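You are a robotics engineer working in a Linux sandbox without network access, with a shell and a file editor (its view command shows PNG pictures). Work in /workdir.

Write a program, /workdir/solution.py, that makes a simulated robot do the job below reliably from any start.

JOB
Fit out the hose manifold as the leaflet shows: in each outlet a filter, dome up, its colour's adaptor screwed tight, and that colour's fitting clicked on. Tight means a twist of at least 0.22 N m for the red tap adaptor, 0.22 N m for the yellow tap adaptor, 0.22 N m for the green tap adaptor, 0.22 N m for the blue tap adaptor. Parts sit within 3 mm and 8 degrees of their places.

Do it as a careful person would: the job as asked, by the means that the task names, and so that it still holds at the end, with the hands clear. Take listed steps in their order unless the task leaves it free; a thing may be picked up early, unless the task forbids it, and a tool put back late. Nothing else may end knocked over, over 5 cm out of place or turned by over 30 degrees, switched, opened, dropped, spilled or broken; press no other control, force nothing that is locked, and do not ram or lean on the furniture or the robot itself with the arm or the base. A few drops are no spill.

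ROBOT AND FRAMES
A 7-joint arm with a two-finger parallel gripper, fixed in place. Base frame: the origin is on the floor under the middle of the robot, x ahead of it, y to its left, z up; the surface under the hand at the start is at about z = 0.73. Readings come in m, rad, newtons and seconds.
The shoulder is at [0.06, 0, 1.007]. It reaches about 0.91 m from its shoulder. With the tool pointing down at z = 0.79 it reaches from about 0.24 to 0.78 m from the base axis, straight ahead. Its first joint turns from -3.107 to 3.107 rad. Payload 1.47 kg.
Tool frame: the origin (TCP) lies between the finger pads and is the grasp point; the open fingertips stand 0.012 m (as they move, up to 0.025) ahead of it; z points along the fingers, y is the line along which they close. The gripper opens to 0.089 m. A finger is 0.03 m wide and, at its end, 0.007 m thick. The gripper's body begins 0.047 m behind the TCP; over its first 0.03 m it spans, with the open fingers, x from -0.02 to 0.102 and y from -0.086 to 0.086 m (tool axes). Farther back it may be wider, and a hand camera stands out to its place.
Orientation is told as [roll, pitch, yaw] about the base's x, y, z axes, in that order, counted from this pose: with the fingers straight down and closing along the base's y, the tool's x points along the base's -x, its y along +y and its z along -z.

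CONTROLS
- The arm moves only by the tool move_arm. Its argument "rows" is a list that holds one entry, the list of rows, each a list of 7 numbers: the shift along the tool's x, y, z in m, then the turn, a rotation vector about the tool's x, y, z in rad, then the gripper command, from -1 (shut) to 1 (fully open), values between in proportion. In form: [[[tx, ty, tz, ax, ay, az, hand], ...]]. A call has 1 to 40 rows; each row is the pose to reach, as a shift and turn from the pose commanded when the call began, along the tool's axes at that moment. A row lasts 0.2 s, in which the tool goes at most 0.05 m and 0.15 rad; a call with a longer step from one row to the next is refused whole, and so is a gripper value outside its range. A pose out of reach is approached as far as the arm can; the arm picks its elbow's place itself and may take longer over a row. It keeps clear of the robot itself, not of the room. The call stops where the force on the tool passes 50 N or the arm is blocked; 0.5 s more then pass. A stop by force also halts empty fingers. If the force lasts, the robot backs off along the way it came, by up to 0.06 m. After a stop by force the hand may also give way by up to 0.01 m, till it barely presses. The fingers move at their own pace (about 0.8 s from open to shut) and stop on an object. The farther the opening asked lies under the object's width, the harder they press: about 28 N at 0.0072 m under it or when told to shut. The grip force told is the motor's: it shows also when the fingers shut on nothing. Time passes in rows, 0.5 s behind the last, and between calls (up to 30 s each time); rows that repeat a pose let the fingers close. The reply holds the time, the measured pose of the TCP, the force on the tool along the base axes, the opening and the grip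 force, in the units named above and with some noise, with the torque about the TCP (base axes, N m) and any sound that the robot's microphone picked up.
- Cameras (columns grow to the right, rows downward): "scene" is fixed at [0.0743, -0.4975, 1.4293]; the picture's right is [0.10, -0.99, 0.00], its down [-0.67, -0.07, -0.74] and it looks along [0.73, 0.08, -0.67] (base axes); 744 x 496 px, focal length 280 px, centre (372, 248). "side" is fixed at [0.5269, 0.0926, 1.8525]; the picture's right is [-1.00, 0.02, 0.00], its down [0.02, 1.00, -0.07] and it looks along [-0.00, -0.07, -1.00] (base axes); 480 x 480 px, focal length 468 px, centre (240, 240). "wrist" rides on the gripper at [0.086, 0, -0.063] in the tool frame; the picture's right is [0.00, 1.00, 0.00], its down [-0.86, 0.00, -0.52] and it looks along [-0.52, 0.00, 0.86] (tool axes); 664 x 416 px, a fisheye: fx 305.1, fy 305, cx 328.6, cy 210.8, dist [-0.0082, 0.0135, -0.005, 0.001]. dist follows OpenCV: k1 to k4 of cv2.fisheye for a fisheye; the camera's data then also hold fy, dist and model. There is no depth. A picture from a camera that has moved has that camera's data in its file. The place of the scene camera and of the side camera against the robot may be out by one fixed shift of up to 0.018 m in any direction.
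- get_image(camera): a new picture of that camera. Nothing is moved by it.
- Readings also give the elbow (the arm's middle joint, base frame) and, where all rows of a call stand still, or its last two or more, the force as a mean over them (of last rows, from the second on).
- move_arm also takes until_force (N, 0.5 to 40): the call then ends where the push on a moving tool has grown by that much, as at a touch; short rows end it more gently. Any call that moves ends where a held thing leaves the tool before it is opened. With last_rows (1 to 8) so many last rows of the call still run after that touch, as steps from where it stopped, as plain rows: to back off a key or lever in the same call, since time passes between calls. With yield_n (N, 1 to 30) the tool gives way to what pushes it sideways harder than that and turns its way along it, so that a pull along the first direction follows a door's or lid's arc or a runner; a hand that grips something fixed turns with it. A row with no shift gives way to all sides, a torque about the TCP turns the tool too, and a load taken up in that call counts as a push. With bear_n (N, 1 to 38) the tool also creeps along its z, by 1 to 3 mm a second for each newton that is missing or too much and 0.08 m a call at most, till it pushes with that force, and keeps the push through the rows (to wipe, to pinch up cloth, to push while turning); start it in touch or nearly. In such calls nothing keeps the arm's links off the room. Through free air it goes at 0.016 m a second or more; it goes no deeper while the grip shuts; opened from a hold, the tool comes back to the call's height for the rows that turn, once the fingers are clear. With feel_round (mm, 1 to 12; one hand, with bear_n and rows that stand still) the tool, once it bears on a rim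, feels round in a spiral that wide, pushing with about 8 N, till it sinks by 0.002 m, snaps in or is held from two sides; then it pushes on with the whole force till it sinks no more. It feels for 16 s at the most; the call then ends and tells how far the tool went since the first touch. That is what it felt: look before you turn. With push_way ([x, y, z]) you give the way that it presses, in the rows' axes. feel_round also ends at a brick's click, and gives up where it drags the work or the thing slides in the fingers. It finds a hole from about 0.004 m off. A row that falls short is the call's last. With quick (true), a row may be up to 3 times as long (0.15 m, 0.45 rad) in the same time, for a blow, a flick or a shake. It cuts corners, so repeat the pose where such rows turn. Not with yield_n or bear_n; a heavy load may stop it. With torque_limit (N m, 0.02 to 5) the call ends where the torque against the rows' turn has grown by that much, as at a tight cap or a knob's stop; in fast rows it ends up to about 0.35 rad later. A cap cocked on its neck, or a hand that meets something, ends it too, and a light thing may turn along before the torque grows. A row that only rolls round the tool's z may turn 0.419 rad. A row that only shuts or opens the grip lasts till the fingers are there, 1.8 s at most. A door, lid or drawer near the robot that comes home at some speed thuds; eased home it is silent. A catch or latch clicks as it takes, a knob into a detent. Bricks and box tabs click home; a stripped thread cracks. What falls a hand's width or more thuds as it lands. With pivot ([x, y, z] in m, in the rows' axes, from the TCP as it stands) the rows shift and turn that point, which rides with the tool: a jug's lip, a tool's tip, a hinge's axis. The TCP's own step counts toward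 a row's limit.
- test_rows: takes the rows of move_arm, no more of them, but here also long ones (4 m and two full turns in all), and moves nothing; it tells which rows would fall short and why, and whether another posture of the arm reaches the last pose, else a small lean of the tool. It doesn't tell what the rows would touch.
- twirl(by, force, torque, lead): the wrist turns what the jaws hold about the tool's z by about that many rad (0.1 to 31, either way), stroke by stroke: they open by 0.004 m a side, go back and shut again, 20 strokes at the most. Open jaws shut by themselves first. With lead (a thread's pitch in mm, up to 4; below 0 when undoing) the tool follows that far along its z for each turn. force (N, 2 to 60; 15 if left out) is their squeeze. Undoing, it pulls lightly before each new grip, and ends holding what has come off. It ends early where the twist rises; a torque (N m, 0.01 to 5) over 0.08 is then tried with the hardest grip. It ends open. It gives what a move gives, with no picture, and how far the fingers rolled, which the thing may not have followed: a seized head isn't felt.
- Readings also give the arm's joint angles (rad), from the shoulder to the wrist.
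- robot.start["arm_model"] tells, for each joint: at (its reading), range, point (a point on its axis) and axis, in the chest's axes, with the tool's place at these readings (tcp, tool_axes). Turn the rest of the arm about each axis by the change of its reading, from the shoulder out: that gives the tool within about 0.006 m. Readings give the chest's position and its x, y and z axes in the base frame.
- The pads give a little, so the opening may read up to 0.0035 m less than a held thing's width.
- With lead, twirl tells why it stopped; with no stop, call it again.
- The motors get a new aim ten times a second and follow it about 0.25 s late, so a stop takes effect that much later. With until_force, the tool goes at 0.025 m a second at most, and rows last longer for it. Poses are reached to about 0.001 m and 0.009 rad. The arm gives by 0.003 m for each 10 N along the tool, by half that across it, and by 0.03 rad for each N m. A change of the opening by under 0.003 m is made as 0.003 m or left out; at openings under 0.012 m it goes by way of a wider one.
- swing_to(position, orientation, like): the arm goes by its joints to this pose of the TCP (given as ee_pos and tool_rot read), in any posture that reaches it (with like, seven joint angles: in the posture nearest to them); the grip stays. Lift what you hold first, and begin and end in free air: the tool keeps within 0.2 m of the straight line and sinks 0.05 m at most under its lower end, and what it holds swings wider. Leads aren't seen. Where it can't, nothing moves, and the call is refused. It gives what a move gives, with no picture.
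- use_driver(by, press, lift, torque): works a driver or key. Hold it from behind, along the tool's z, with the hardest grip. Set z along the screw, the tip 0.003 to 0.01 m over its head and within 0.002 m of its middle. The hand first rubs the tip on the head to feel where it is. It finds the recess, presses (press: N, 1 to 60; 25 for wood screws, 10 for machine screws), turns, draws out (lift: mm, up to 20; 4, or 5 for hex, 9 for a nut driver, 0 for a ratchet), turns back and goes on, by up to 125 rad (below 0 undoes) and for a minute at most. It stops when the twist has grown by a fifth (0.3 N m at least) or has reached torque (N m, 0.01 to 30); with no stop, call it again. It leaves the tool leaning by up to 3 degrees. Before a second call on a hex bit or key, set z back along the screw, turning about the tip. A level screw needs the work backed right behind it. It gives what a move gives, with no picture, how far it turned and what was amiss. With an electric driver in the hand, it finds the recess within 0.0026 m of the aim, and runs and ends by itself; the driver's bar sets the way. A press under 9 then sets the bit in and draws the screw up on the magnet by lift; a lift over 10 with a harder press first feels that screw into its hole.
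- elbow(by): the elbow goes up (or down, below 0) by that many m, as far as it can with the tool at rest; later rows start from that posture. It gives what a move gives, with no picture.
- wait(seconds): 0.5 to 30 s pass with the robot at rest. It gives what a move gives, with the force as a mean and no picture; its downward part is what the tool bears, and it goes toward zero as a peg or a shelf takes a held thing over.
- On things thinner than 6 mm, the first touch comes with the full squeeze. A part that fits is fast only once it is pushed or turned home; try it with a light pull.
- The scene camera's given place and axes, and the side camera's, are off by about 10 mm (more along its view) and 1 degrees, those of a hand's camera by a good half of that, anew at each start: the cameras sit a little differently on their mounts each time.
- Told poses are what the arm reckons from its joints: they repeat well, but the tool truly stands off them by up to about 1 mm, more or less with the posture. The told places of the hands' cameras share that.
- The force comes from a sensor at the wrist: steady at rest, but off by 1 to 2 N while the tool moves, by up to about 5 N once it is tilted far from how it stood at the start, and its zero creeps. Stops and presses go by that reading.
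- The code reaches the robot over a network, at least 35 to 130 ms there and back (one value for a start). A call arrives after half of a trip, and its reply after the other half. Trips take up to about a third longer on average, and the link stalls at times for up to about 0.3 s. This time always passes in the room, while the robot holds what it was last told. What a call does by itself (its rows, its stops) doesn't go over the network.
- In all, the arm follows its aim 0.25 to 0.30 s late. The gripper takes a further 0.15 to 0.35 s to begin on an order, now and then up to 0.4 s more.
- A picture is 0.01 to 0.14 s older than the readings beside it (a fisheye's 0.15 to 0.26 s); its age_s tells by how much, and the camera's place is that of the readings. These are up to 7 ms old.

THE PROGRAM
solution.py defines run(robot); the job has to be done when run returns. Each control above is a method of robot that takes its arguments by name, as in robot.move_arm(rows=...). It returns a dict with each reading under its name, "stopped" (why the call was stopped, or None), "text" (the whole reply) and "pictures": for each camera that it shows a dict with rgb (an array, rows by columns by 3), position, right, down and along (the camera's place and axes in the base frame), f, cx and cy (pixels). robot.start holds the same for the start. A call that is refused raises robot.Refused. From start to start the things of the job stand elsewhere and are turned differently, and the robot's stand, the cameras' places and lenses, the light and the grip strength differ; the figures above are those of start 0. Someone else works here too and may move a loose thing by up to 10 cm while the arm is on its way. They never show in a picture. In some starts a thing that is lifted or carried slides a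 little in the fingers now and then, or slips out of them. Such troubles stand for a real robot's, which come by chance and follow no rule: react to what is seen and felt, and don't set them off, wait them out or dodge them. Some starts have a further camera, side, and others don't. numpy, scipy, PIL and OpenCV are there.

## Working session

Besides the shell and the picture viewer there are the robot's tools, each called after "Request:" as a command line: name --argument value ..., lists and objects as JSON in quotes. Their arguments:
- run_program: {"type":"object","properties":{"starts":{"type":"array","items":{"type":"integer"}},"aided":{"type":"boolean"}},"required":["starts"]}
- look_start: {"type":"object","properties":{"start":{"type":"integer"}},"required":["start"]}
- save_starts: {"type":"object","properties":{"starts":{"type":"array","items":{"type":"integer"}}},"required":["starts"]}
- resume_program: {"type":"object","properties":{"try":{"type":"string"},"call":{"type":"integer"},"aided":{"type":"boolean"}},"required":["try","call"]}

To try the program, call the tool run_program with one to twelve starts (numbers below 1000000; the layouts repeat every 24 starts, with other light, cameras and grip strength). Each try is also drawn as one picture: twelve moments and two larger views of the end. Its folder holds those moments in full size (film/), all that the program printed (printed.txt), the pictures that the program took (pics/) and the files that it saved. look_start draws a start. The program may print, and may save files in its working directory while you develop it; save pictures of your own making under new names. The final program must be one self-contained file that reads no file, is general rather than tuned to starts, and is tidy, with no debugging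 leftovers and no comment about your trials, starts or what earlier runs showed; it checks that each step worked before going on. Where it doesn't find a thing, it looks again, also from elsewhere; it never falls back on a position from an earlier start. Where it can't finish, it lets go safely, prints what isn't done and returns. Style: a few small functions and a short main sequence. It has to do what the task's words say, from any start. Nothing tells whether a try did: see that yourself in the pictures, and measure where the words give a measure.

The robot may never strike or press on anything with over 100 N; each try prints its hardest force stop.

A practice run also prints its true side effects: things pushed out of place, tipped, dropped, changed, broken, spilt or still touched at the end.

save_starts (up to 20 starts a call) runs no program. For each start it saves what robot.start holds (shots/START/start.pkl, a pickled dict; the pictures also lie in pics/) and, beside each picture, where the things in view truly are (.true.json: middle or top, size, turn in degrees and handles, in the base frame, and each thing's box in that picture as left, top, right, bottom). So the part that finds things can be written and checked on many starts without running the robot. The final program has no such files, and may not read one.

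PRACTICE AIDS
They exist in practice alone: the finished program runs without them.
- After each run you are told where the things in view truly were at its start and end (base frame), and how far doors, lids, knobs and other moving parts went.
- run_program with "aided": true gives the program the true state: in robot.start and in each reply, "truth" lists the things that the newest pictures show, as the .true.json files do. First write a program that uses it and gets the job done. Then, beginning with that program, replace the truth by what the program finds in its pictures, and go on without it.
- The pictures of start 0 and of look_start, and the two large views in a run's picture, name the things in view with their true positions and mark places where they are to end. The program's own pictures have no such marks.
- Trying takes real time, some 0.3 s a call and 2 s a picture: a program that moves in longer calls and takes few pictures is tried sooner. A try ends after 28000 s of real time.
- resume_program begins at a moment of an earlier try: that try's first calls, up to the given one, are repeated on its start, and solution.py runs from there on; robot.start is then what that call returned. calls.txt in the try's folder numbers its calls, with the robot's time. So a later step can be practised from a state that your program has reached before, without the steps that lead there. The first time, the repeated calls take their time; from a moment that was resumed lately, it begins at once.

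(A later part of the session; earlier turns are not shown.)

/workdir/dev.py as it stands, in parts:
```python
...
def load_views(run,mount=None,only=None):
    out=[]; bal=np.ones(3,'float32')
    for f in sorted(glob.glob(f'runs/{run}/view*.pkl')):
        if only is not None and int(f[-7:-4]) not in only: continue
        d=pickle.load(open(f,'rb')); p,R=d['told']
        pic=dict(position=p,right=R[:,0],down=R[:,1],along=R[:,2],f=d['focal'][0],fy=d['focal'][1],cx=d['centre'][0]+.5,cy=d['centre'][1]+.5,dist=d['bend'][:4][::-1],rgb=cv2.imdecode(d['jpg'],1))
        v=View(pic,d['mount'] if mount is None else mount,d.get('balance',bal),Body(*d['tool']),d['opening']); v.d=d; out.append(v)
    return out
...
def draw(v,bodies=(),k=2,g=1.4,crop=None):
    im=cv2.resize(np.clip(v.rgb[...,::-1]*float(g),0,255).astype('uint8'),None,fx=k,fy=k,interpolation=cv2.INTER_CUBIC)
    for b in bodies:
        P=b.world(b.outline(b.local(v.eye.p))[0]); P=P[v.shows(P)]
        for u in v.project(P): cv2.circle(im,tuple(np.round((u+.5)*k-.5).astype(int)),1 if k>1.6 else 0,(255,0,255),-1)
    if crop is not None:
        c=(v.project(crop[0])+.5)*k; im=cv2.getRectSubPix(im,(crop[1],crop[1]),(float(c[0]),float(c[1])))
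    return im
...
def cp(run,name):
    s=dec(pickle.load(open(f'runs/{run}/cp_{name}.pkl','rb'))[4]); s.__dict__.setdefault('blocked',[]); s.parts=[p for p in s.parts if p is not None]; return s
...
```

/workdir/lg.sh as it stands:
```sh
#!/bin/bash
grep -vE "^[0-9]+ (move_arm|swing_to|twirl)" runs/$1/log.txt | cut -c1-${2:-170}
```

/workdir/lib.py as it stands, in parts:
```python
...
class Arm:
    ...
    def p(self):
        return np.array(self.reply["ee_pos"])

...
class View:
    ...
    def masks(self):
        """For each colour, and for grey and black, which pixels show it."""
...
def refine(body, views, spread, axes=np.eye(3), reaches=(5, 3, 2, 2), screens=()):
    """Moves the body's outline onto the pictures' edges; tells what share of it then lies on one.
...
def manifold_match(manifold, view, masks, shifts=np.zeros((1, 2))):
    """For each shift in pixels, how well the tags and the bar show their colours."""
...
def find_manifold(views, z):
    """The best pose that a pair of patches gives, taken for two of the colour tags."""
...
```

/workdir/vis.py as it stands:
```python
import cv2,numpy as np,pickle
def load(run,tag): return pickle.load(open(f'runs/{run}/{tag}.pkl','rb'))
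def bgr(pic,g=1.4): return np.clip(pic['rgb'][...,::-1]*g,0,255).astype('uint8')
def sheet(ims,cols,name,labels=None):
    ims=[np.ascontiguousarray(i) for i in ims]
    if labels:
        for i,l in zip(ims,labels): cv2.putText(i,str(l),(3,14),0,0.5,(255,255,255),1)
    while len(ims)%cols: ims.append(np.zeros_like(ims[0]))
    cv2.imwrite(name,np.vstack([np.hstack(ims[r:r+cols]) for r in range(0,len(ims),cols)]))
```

Request:
run_program --starts '[7,9,10,15]'

```text
start 7: the program ran to its end; ended at 4327 s after 1945 calls; force stops 0; side effects: mf adaptor green on the floor; picture: runs/023_start7/film.png
truly, at the start (base frame, m): hose manifold middle [0.522, 0.262, 0.771], turned -105.0 degrees; filter washer middle [0.74, 0.141, 0.749], turned 47.0 degrees; filter washer middle [0.665, 0.402, 0.749], turned 61.0 degrees; filter washer middle [0.569, -0.168, 0.749], turned 101.0 degrees; filter washer middle [0.504, 0.035, 0.749], turned 151.0 degrees; red tap adaptor middle [0.705, -0.064, 0.76], turned -118.0 degrees; red hose coupler middle [0.721, 0.462, 0.758], turned 117.0 degrees; yellow tap adaptor middle [0.614, 0.06, 0.76], turned 78.0 degrees; yellow drip reducer middle [0.558, 0.04, 0.758], turned -141.0 degrees; green tap adaptor middle [0.7, -0.192, 0.76], turned 101.0 degrees; green end stop middle [0.658, 0.257, 0.758], turned 114.0 degrees; blue tap adaptor middle [0.729, 0.196, 0.76], turned 114.0 degrees; blue hose coupler middle [0.501, -0.076, 0.758], turned -177.0 degrees; hose manifold board middle [0.614, 0.12, 0.736], turned -93.0 degrees
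truly, at the end (base frame, m): hose manifold middle [0.522, 0.262, 0.771], turned -105.0 degrees; filter washer middle [0.498, 0.193, 0.792], turned -170.0 degrees; filter washer middle [0.513, 0.227, 0.795], turned -161.0 degrees; filter washer middle [0.53, 0.295, 0.795], turned -73.0 degrees; filter washer middle [0.549, 0.362, 0.795], turned -49.0 degrees; red tap adaptor middle [0.549, 0.362, 0.814], turned -120.0 degrees; red hose coupler middle [0.549, 0.362, 0.842], turned -157.0 degrees; yellow tap adaptor middle [0.531, 0.294, 0.814], turned 31.0 degrees; yellow drip reducer middle [0.531, 0.294, 0.843], turned -90.0 degrees; green tap adaptor middle [0.004, 0.267, 0.017], turned 134.0 degrees; green end stop middle [0.808, 0.412, 0.746], turned -25.0 degrees; blue tap adaptor middle [0.494, 0.159, 0.814], turned 43.0 degrees; blue hose coupler middle [0.494, 0.159, 0.842], turned -11.0 degrees; hose manifold board middle [0.614, 0.12, 0.736], turned -93.0 degrees
DROP ('filter', 'green') [35. -5.  0.]
green outlet, filter: dropped
blue outlet, filter: the filter was not found
blue outlet, filter: the filter was not found
blue outlet, filter: the filter was not found
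blue outlet, filter: the filter was not found
GAVE UP filter blue
DROP ('adaptor', 'yellow') [ 5. 25.  0.]
yellow outlet, adaptor: dropped
green outlet, adaptor: a move was stopped: the held thing left the tool; the commanded pose is now the measured one
DROP ('adaptor', 'green') [ 26. -24.   0.]
green outlet, adaptor: dropped
green outlet, adaptor: the green adaptor was not found
green outlet, adaptor: the green adaptor was not found
GAVE UP adaptor green
blue outlet, adaptor: a move was stopped: stopped in row 5: the held thing left the tool; the commanded pose is now the measured one
DROP ('coupler', 'red') [-0.  0.  0.]
red outlet, coupler: dropped
DROP ('end stop', 'green') [-19.  16.   0.]
green outlet, end stop: dropped
green outlet, end stop: no way to take the green end stop
green outlet, end stop: no way to take the green end stop
green outlet, end stop: no way to take the green end stop
GAVE UP end stop green
DROP ('coupler', 'blue') [ -0. -25.   0.]
blue outlet, coupler: dropped
blue outlet, coupler: the blue coupler is not at its place
All four outlets are fitted out.

start 9: the program ran to its end; ended at 3962 s after 2059 calls; force stops 0; side effects: none; picture: runs/023_start9/film.png
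truly, at the start (base frame, m): hose manifold middle [0.477, -0.01, 0.771], turned 62.0 degrees; filter washer middle [0.684, 0.049, 0.749], turned -76.0 degrees; filter washer middle [0.602, -0.253, 0.749], turned -96.0 degrees; filter washer middle [0.65, -0.053, 0.749], turned 92.0 degrees; filter washer middle [0.59, -0.421, 0.749], turned 26.0 degrees; red tap adaptor middle [0.549, -0.263, 0.76], turned 103.0 degrees; red hose coupler middle [0.76, 0.294, 0.758], turned 129.0 degrees; yellow tap adaptor middle [0.756, 0.196, 0.76], turned -165.0 degrees; yellow drip reducer middle [0.736, -0.396, 0.758], turned -94.0 degrees; green tap adaptor middle [0.722, -0.011, 0.76], turned 149.0 degrees; green end stop middle [0.701, 0.103, 0.758], turned -81.0 degrees; blue tap adaptor middle [0.701, -0.131, 0.76], turned -100.0 degrees; blue hose coupler middle [0.707, -0.227, 0.758], turned -74.0 degrees
truly, at the end (base frame, m): hose manifold middle [0.507, -0.012, 0.771], turned 74.0 degrees; filter washer middle [0.518, 0.023, 0.795], turned -134.0 degrees; filter washer middle [0.499, -0.045, 0.795], turned -93.0 degrees; filter washer middle [0.479, -0.111, 0.795], turned 84.0 degrees; filter washer middle [0.537, 0.091, 0.795], turned 3.0 degrees; red tap adaptor middle [0.442, -0.114, 0.781], turned -121.0 degrees; red hose coupler middle [0.614, -0.128, 0.767], turned -13.0 degrees; yellow tap adaptor middle [0.499, -0.044, 0.814], turned -7.0 degrees; yellow drip reducer middle [0.551, -0.028, 0.774], turned -106.0 degrees; green tap adaptor middle [0.517, 0.024, 0.814], turned -135.0 degrees; green end stop middle [0.517, 0.024, 0.833], turned -106.0 degrees; blue tap adaptor middle [0.536, 0.091, 0.814], turned 21.0 degrees; blue hose coupler middle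 [0.536, 0.091, 0.842], turned -109.0 degrees; hose manifold board middle [0.605, -0.073, 0.736], turned -93.0 degrees
DROP ('filter', 'green') [-0. -0.  0.]
green outlet, filter: dropped
DROP ('filter', 'blue') [ 0. -5.  0.]
blue outlet, filter: dropped
DROP ('adaptor', 'red') [-14.  32.   0.]
red outlet, adaptor: dropped
red outlet, adaptor: the red adaptor has moved
red outlet, adaptor: the red adaptor was not found
red outlet, adaptor: the red adaptor was not found
GAVE UP adaptor red
DROP ('adaptor', 'yellow') [-3. 12.  0.]
yellow outlet, adaptor: dropped
DROP ('adaptor', 'blue') [-5.  2.  0.]
blue outlet, adaptor: dropped
DROP ('coupler', 'red') [-0.  0.  0.]
red outlet, coupler: dropped
red outlet, coupler: the coupler would not click on
red outlet, coupler: the coupler would not click on
red outlet, coupler: the coupler would not click on
GAVE UP coupler red
DROP ('reducer', 'yellow') [ 32. -14.   0.]
yellow outlet, reducer: dropped
yellow outlet, reducer: the yellow reducer was not found
yellow outlet, reducer: the yellow reducer was not found
yellow outlet, reducer: the yellow reducer was not found
GAVE UP reducer yellow
DROP ('coupler', 'blue') [-25.  -1.   0.]
blue outlet, coupler: dropped
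All four outlets are fitted out.

start 10: the program ran to its end; ended at 3098 s after 1415 calls; force stops 0; side effects: mf adaptor red on the floor; picture: runs/023_start10/film.png
truly, at the start (base frame, m): hose manifold middle [0.558, 0.032, 0.771], turned -92.0 degrees; filter washer middle [0.642, 0.381, 0.749], turned 157.0 degrees; filter washer middle [0.477, 0.117, 0.749], turned -106.0 degrees; filter washer middle [0.559, 0.236, 0.749], turned 65.0 degrees; filter washer middle [0.603, -0.287, 0.749], turned 124.0 degrees; red tap adaptor middle [0.654, -0.036, 0.76], turned -108.0 degrees; red hose coupler middle [0.714, 0.32, 0.758], turned 149.0 degrees; yellow tap adaptor middle [0.644, 0.287, 0.76], turned 113.0 degrees; yellow drip reducer middle [0.778, -0.342, 0.758], turned 147.0 degrees; green tap adaptor middle [0.767, 0.147, 0.76], turned 132.0 degrees; green end stop middle [0.665, 0.151, 0.758], turned 108.0 degrees; blue tap adaptor middle [0.655, 0.024, 0.76], turned -130.0 degrees; blue hose coupler middle [0.645, -0.119, 0.758], turned -68.0 degrees; hose manifold board middle [0.628, 0.028, 0.736], turned -92.0 degrees
truly, at the end (base frame, m): hose manifold middle [0.557, 0.032, 0.771], turned -92.0 degrees; filter washer middle [0.558, 0.065, 0.795], turned 122.0 degrees; filter washer middle [0.598, 0.216, 0.749], turned 123.0 degrees; filter washer middle [0.56, 0.135, 0.795], turned -171.0 degrees; filter washer middle [0.395, 0.146, 0.738], turned 129.0 degrees; red tap adaptor middle [-0.014, 1.004, 0.018], turned 105.0 degrees; red hose coupler middle [0.561, 0.136, 0.825], turned -84.0 degrees; yellow tap adaptor middle [0.558, 0.065, 0.814], turned -136.0 degrees; yellow drip reducer middle [0.778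, -0.342, 0.758], turned 147.0 degrees; green tap adaptor middle [0.556, -0.005, 0.814], turned -173.0 degrees; green end stop middle [0.665, 0.151, 0.758], turned 108.0 degrees; blue tap adaptor middle [0.555, -0.075, 0.814], turned 118.0 degrees; blue hose coupler middle [0.645, -0.119, 0.758], turned -68.0 degrees; hose manifold board middle [0.628, 0.028, 0.736], turned -92.0 degrees
DROP ('filter', 'red') [-23.  10.   0.]
red outlet, filter: dropped
DROP ('filter', 'yellow') [-19. -16.   0.]
yellow outlet, filter: dropped
green outlet, filter: no way to take the filter
green outlet, filter: no way to take the filter
green outlet, filter: no way to take the filter
green outlet, filter: no way to take the filter
GAVE UP filter green
blue outlet, filter: no way to take the filter
blue outlet, filter: no way to take the filter
blue outlet, filter: no way to take the filter
blue outlet, filter: no way to take the filter
GAVE UP filter blue
DROP ('adaptor', 'red') [-25.  -4.   0.]
red outlet, adaptor: dropped
red outlet, adaptor: the red adaptor was not found
red outlet, adaptor: the red adaptor was not found
red outlet, adaptor: the red adaptor was not found
GAVE UP adaptor red
DROP ('adaptor', 'yellow') [ -1. -25.   0.]
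yellow outlet, adaptor: dropped
DROP ('adaptor', 'green') [ 5. -1.  0.]
green outlet, adaptor: dropped
DROP ('adaptor', 'blue') [ 0. -0.  0.]
blue outlet, adaptor: dropped
DROP ('coupler', 'red') [ 0. -0.  0.]
red outlet, coupler: dropped
red outlet, coupler: the manifold was not found again
red outlet, coupler: the manifold was not found again
red outlet, coupler: the manifold was not found again
GAVE UP coupler red
Stopped, as the manifold was not found again. Not done: coupler (red outlet), reducer (yellow outlet), end stop (green outlet), coupler (blue outlet)

start 15: the program ran to its end; ended at 5934 s after 3096 calls; force stops 0; side effects: none; picture: runs/023_start15/film.png
truly, at the start (base frame, m): hose manifold middle [0.556, 0.053, 0.771], turned -89.0 degrees; filter washer middle [0.715, -0.113, 0.749], turned 132.0 degrees; filter washer middle [0.661, 0.243, 0.749], turned -174.0 degrees; filter washer middle [0.767, -0.044, 0.749], turned 92.0 degrees; filter washer middle [0.467, 0.08, 0.749], turned -35.0 degrees; red tap adaptor middle [0.733, 0.045, 0.76], turned 144.0 degrees; red hose coupler middle [0.723, 0.211, 0.758], turned 99.0 degrees; yellow tap adaptor middle [0.647, 0.343, 0.76], turned -146.0 degrees; yellow drip reducer middle [0.552, -0.194, 0.758], turned -103.0 degrees; green tap adaptor middle [0.741, -0.294, 0.76], turned -177.0 degrees; green end stop middle [0.567, 0.375, 0.758], turned 39.0 degrees; blue tap adaptor middle [0.752, 0.369, 0.76], turned 125.0 degrees; blue hose coupler middle [0.569, -0.25, 0.758], turned -2.0 degrees; hose manifold board middle [0.626, 0.051, 0.736], turned -89.0 degrees
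truly, at the end (base frame, m): hose manifold middle [0.571, 0.047, 0.771], turned -87.0 degrees; filter washer middle [0.717, -0.112, 0.749], turned 132.0 degrees; filter washer middle [0.565, 0.15, 0.795], turned -9.0 degrees; filter washer middle [0.669, 0.013, 0.749], turned 102.0 degrees; filter washer middle [0.67, 0.151, 0.75], turned -116.0 degrees; red tap adaptor middle [0.566, 0.15, 0.814], turned 94.0 degrees; red hose coupler middle [0.566, 0.15, 0.842], turned 122.0 degrees; yellow tap adaptor middle [0.804, 0.05, 0.748], turned 159.0 degrees; yellow drip reducer middle [0.427, 0.093, 0.756], turned -111.0 degrees; green tap adaptor middle [0.382, 0.013, 0.753], turned -113.0 degrees; green end stop middle [0.382, 0.013, 0.772], turned 7.0 degrees; blue tap adaptor middle [0.477, -0.006, 0.765], turned 59.0 degrees; blue hose coupler middle [0.577, -0.06, 0.825], turned 117.0 degrees; hose manifold board middle [0.628, 0.052, 0.736], turned -89.0 degrees
ed
red outlet, filter: the red coupler has moved
yellow outlet, filter: no way to take the filter
yellow outlet, filter: no way to take the filter
yellow outlet, filter: no way to take the filter
yellow outlet, filter: no way to take the filter
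GAVE UP filter yellow
green outlet, filter: no way to take the filter
green outlet, filter: no way to take the filter
green outlet, filter: no way to take the filter
green outlet, filter: no way to take the filter
GAVE UP filter green
blue outlet, filter: no way to take the filter
blue outlet, filter: no way to take the filter
blue outlet, filter: no way to take the filter
blue outlet, filter: no way to take the filter
GAVE UP filter blue
DROP ('adaptor', 'yellow') [13. 22.  0.]
yellow outlet, adaptor: dropped
yellow outlet, adaptor: no way to take the yellow adaptor
yellow outlet, adaptor: no way to take the yellow adaptor
yellow outlet, adaptor: no way to take the yellow adaptor
GAVE UP adaptor yellow
DROP ('adaptor', 'green') [-11.  -6.   0.]
green outlet, adaptor: dropped
green outlet, adaptor: the green adaptor was not found
green outlet, adaptor: the green adaptor was not found
green outlet, adaptor: the green adaptor was not found
GAVE UP adaptor green
DROP ('adaptor', 'blue') [-20.  15.   0.]
blue outlet, adaptor: dropped
blue outlet, adaptor: a move was stopped: stopped in row 20: the held thing left the tool; the commanded pose is now the measured one
blue outlet, adaptor: the blue adaptor has shifted in the fingers
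blue outlet, adaptor: a move was stopped: the held thing left the tool; the commanded pose is now the measured one
GAVE UP adaptor blue
red outlet, coupler: a move was stopped: the held thing left the tool; the commanded pose is now the measured one
yellow outlet, reducer: the reducer would not click on
yellow outlet, reducer: the reducer would not click on
yellow outlet, reducer: the reducer would not click on
yellow outlet, reducer: the reducer would not click on
GAVE UP reducer yellow
green outlet, end stop: the end stop would not click on
green outlet, end stop: the green end stop was not found
green outlet, end stop: the green end stop was not found
green outlet, end stop: the green end stop was not found
GAVE UP end stop green
blue outlet, coupler: the coupler would not click on
blue outlet, coupler: the coupler would not click on
blue outlet, coupler: the coupler would not click on
blue outlet, coupler: the coupler would not click on
GAVE UP coupler blue
All four outlets are fitted out.
```

```bash
cd /workdir; ./lg.sh 023_start15 190 | sed -E 's/ +/ /g' | head -60; echo; ./lg.sh 023_start10 190 | sed -E 's/ +/ /g' | sed -n '/CHECKPOINT 1/,/CHECKPOINT 3/p' | head -40
```

```text
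CHECKPOINT 0 call 42
inspect filter 0.86 [0.4674 0.0801 0.7508] [ 0.0036 -0.0042 1. ] 14
pick filter [ 0.4612 0.0543 -0. ] 0.88 0.65 16
DROP ('filter', 'red') [4.245 2.6419 0. ] 17
TROUBLE dropped
dome 0.00756291920323604
put 0.0067328298267872455
inspect filter 0.75 [0.6598 0.1466 0.7504] [-0.2291 0.8432 -0.4864] 25
inspect red coupler 0.88 [0.7222 0.2111 0.7575] [ 0.846 0.5293 -0.0638] 27
relay red coupler [0.7222 0.2111 0.7575] [ 0.846 0.5293 -0.0638] tool z [ 0.1668 0.1043 -0.9805] -> [ 0.6655 -0.027 0.7577] [0. 1. 0.] [ 0. 0.2588 -0.9659]
pick red coupler [-0.0336 -0.0122 0. ] 0.0 0.0 29
TROUBLE the red coupler has moved
inspect filter 0.76 [0.6599 0.1464 0.75 ] [-0.237 0.8366 -0.4939] 33
nothing red coupler [0.7222 0.2111 0.7575] 0.12 35
inspect filter 0.91 [0.6605 0.2433 0.7494] [ 0. -0. 1.] 37
relay filter [0.6605 0.2433 0.7494] [ 0. -0. 1.] tool z [-0. 0. -1.] -> [0.5855 0.293 0.7494] [0. 0. 1.] [ 0. 0. -1.]
pick filter [ 0.0553 -0.4661 -0. ] 0.85 0.66 39
put -0.0005007314869204249
inspect filter 0.93 [0.5854 0.2941 0.7494] [ 0. -0. 1.] 41
pick filter [-0.308 -0.3907 -0. ] 0.85 0.63 43
short filter [0. 0. 0.] 7.0
seat filter [-0.6948 -0.578 -0.2767] [0.0009 0.0008 1. ] 0.71 45
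CHECKPOINT 1 call 196
inspect filter 0.77 [0.6598 0.1465 0.7502] [-0.2485 0.8336 -0.4934] 47
TROUBLE no way to take the filter
inspect filter 0.78 [0.6598 0.1466 0.7502] [-0.2395 0.8373 -0.4915] 52
TROUBLE no way to take the filter
inspect filter 0.79 [0.6598 0.1465 0.7508] [-0.2536 0.8333 -0.4912] 57
TROUBLE no way to take the filter
inspect filter 0.78 [0.6599 0.1463 0.7502] [-0.2323 0.8382 -0.4934] 62
TROUBLE no way to take the filter
GAVE UP filter yellow
CHECKPOINT 2 call 264
inspect filter 0.77 [0.6598 0.1464 0.7495] [-0.2362 0.8374 -0.4929] 67
TROUBLE no way to take the filter
inspect filter 0.78 [0.6598 0.1465 0.7503] [-0.2362 0.8394 -0.4895] 72
TROUBLE no way to take the filter
inspect filter 0.77 [0.6597 0.1464 0.7504] [-0.2377 0.8382 -0.4908] 77
TROUBLE no way to take the filter
inspect filter 0.79 [0.6598 0.1465 0.7503] [-0.2333 0.8383 -0.4927] 82
TROUBLE no way to take the filter
GAVE UP filter green
CHECKPOINT 3 call 332
inspect filter 0.79 [0.6598 0.1466 0.7504] [-0.2372 0.8373 -0.4927] 87
TROUBLE no way to take the filter
inspect filter 0.78 [0.6599 0.1466 0.7505] [-0.2367 0.8375 -0.4926] 92
TROUBLE no way to take the filter
inspect filter 0.76 [0.6598 0.1465 0.7502] [-0.2381 0.8388 -0.4896] 97
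TROUBLE no way to take the filter
inspect filter 0.76 [0.6596 0.1464 0.7496] [-0.2527 0.8321 -0.4937] 102
TROUBLE no way to take the filter
GAVE UP filter blue
CHECKPOINT 4 call 400
inspect red adaptor 0.87 [0.7331 0.046 0.76 ] [ 0.5884 0.8086 -0.0051] 107
relay red adaptor [0.7331 0.046 0.76 ] [ 0.5884 0.8086 -0.0051] tool z [-0.003 -0.0041 -1. ] -> [0.6655 0.053 0.7596] [0. 1. 0.] [ 0. 0. -1.]
pick red adaptor [-0.5435 0.1371 0. ] 0.79 0.96 109
held red adaptor [-0.0061 -0. 0.0103] [-1. -0. -0.0019] | 1.33 [-0.0006 0.7125 -1.5034] 0.00 | 1.55 [0.1641 0.7425 0.7158] 0.19 110
put 0.0016601129809652448
inspect red adaptor 0.85 [0.6699 0.0657 0.7598] [-0.0982 0.8881 -0.4491] 111
relay red adaptor [0.6699 0.0657 0.7598] [-0.0982 0.8881 -0.4491] tool z [ 0.0223 -0.2013 -0.9793] -> [0.6655 0.053 0.7596] [0. 1. 0.] [ 0. 0.2588 -0.9659]

CHECKPOINT 1 call 124
inspect filter 0.93 [ 0.6022 -0.2853 0.7494] [ 0. -0. 1.] 29
pick filter [ 0.3557 -0.1185 -0. ] 0.82 0.59 31
DROP ('filter', 'yellow') [-19.1527 -16.0678 0. ] 32
TROUBLE dropped
dome -0.004045355550537533
inspect filter 0.92 [0.6405 0.3812 0.7494] [-0. -0. 1.] 38
pick filter [ 0.732 0.1266 -0. ] 0.82 0.57 40
short filter [0. 0. 0.] 5.4
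seat filter [ 0.4366 -0.7902 -0.294 ] [-0.0011 0.0007 1. ] 0.62 42
CHECKPOINT 2 call 206
inspect filter 0.84 [0.3935 0.147 0.7367] [-0.2524 0.8242 -0.507 ] 51
TROUBLE no way to take the filter
inspect filter 0.82 [0.3939 0.1469 0.737 ] [-0.2519 0.8233 -0.5086] 56
TROUBLE no way to take the filter
inspect filter 0.82 [0.3935 0.1468 0.7367] [-0.2375 0.8282 -0.5077] 61
TROUBLE no way to take the filter
inspect filter 0.83 [0.3937 0.1469 0.7374] [-0.2409 0.8282 -0.506 ] 66
TROUBLE no way to take the filter
GAVE UP filter green
CHECKPOINT 3 call 295
```

```bash
cd /workdir
cat > t15.py <<'E'
from dev import *
run='023_start10'
sc=cp(run,'8')
n=len(glob.glob(f'runs/{run}/view*.pkl'))
vs=load_views(run,only=range(n-6,n)); ims=[]
print([str(p) for p in sc.manifold.fitted])
for k in (0,3):
    seen=find_manifold(vs[k:k+3],sc.board.p[2]); print(seen and seen.p, sc.manifold.p)
    if seen:
        seen.fitted=sc.manifold.fitted; print(refine(seen,vs[k:k+3],[0.005]*3+[0.03]*3), seen.p)
    print([round(manifold_match(sc.manifold,v,v.masks())[0],2) for v in vs[k:k+3]])
    ims+=[draw(v,[seen or sc.manifold],k=1,g=1.2) for v in vs[k:k+3]]
sheet(ims,3,'v/a.png')
E
python t15.py; grep -h -B2 "TROUBLE a move was stopped.*held" runs/022*/log.txt runs/023*/log.txt | grep -v TROUBLE | cut -c1-80
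```

```text
['filter', 'filter', 'yellow adaptor', 'green adaptor', 'blue adaptor']
[0.5655 0.0248 0.7451] [0.5571 0.0309 0.7418]
0.24914675767918087 [0.566  0.0247 0.7449]
[np.float32(0.99), np.float32(0.89), np.float32(0.92)]
[0.5663 0.0335 0.7416] [0.5571 0.0309 0.7418]
0.3620885357548241 [0.5652 0.0336 0.7415]
[np.float32(0.97), np.float32(0.92), np.float32(0.92)]
198 move_arm 2  t 330.6 [ 0.7622 -0.0879  0.7744] w 0.036 F [ 0.4 -0.2  0.6] g 2
199 move_arm 5  t 332.6 [ 0.7527 -0.0803  0.8336] w 0.0232 F [ 0.6 -0.3  0. ] g 
--
707 move_arm 2  t 1645.7 [ 0.6337 -0.2256  0.7731] w 0.0319 F [-0.1  0.   0. ] g
708 move_arm 5  t 1647.7 [ 0.6339 -0.2261  0.8337] w 0.0197 F [-0.1 -0.3 -0.2] g
--
876 move_arm 4  t 1931.8 [ 0.649  -0.0469  0.8308] w 0.0316 F [-0.5 -0.2 -0.4] g
877 swing_to   t 1934.6 [ 0.6754 -0.0112  0.8311] w 0.0188 F [-0.1 -0.7 -0.2] g 
--
1236 move_arm 30  t 2576.9 [0.5054 0.2924 0.8433] w 0.0358 F [ 1.3 -1.8 -2.9] g 
1237 move_arm 30  t 2581.4 [0.4959 0.2948 0.8505] w 0.0227 F [ 1.2 -2.6 -3.5] g 
--
1382 move_arm 5  t 2875.6 [0.425  0.0134 0.8276] w 0.0355 F [-0.6  0.7 -2. ] g 2
1383 swing_to   t 2877.1 [ 0.522  -0.0327  0.8578] w 0.0237 F [-1.5  0.5 -1.4] g
--
1458 swing_to   t 3015.1 [0.6136 0.2884 0.8613] w 0.032 F [-0.2  0.9 -1.5] g 28.
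1459 swing_to   t 3017.7 [0.5941 0.222  0.8958] w 0.0198 F [-0.1 -0.1  0.2] g 0.
--
948 swing_to   t 2250.6 [ 0.6472 -0.1823  0.9331] w 0.0355 F [ 1.1 -1.   0.6] g 
949 swing_to   t 2252.1 [ 0.6548 -0.1092  0.9142] w 0.023 F [ 0.8  4.5 -1.8] g 0
--
1283 move_arm 2  t 2970.2 [0.7216 0.1952 0.7734] w 0.0355 F [ 1.2 -1.5  0.9] g 2
1284 move_arm 5  t 2971.7 [0.7113 0.1912 0.821 ] w 0.0238 F [ 1.2 -1.1  0.2] g 0
```

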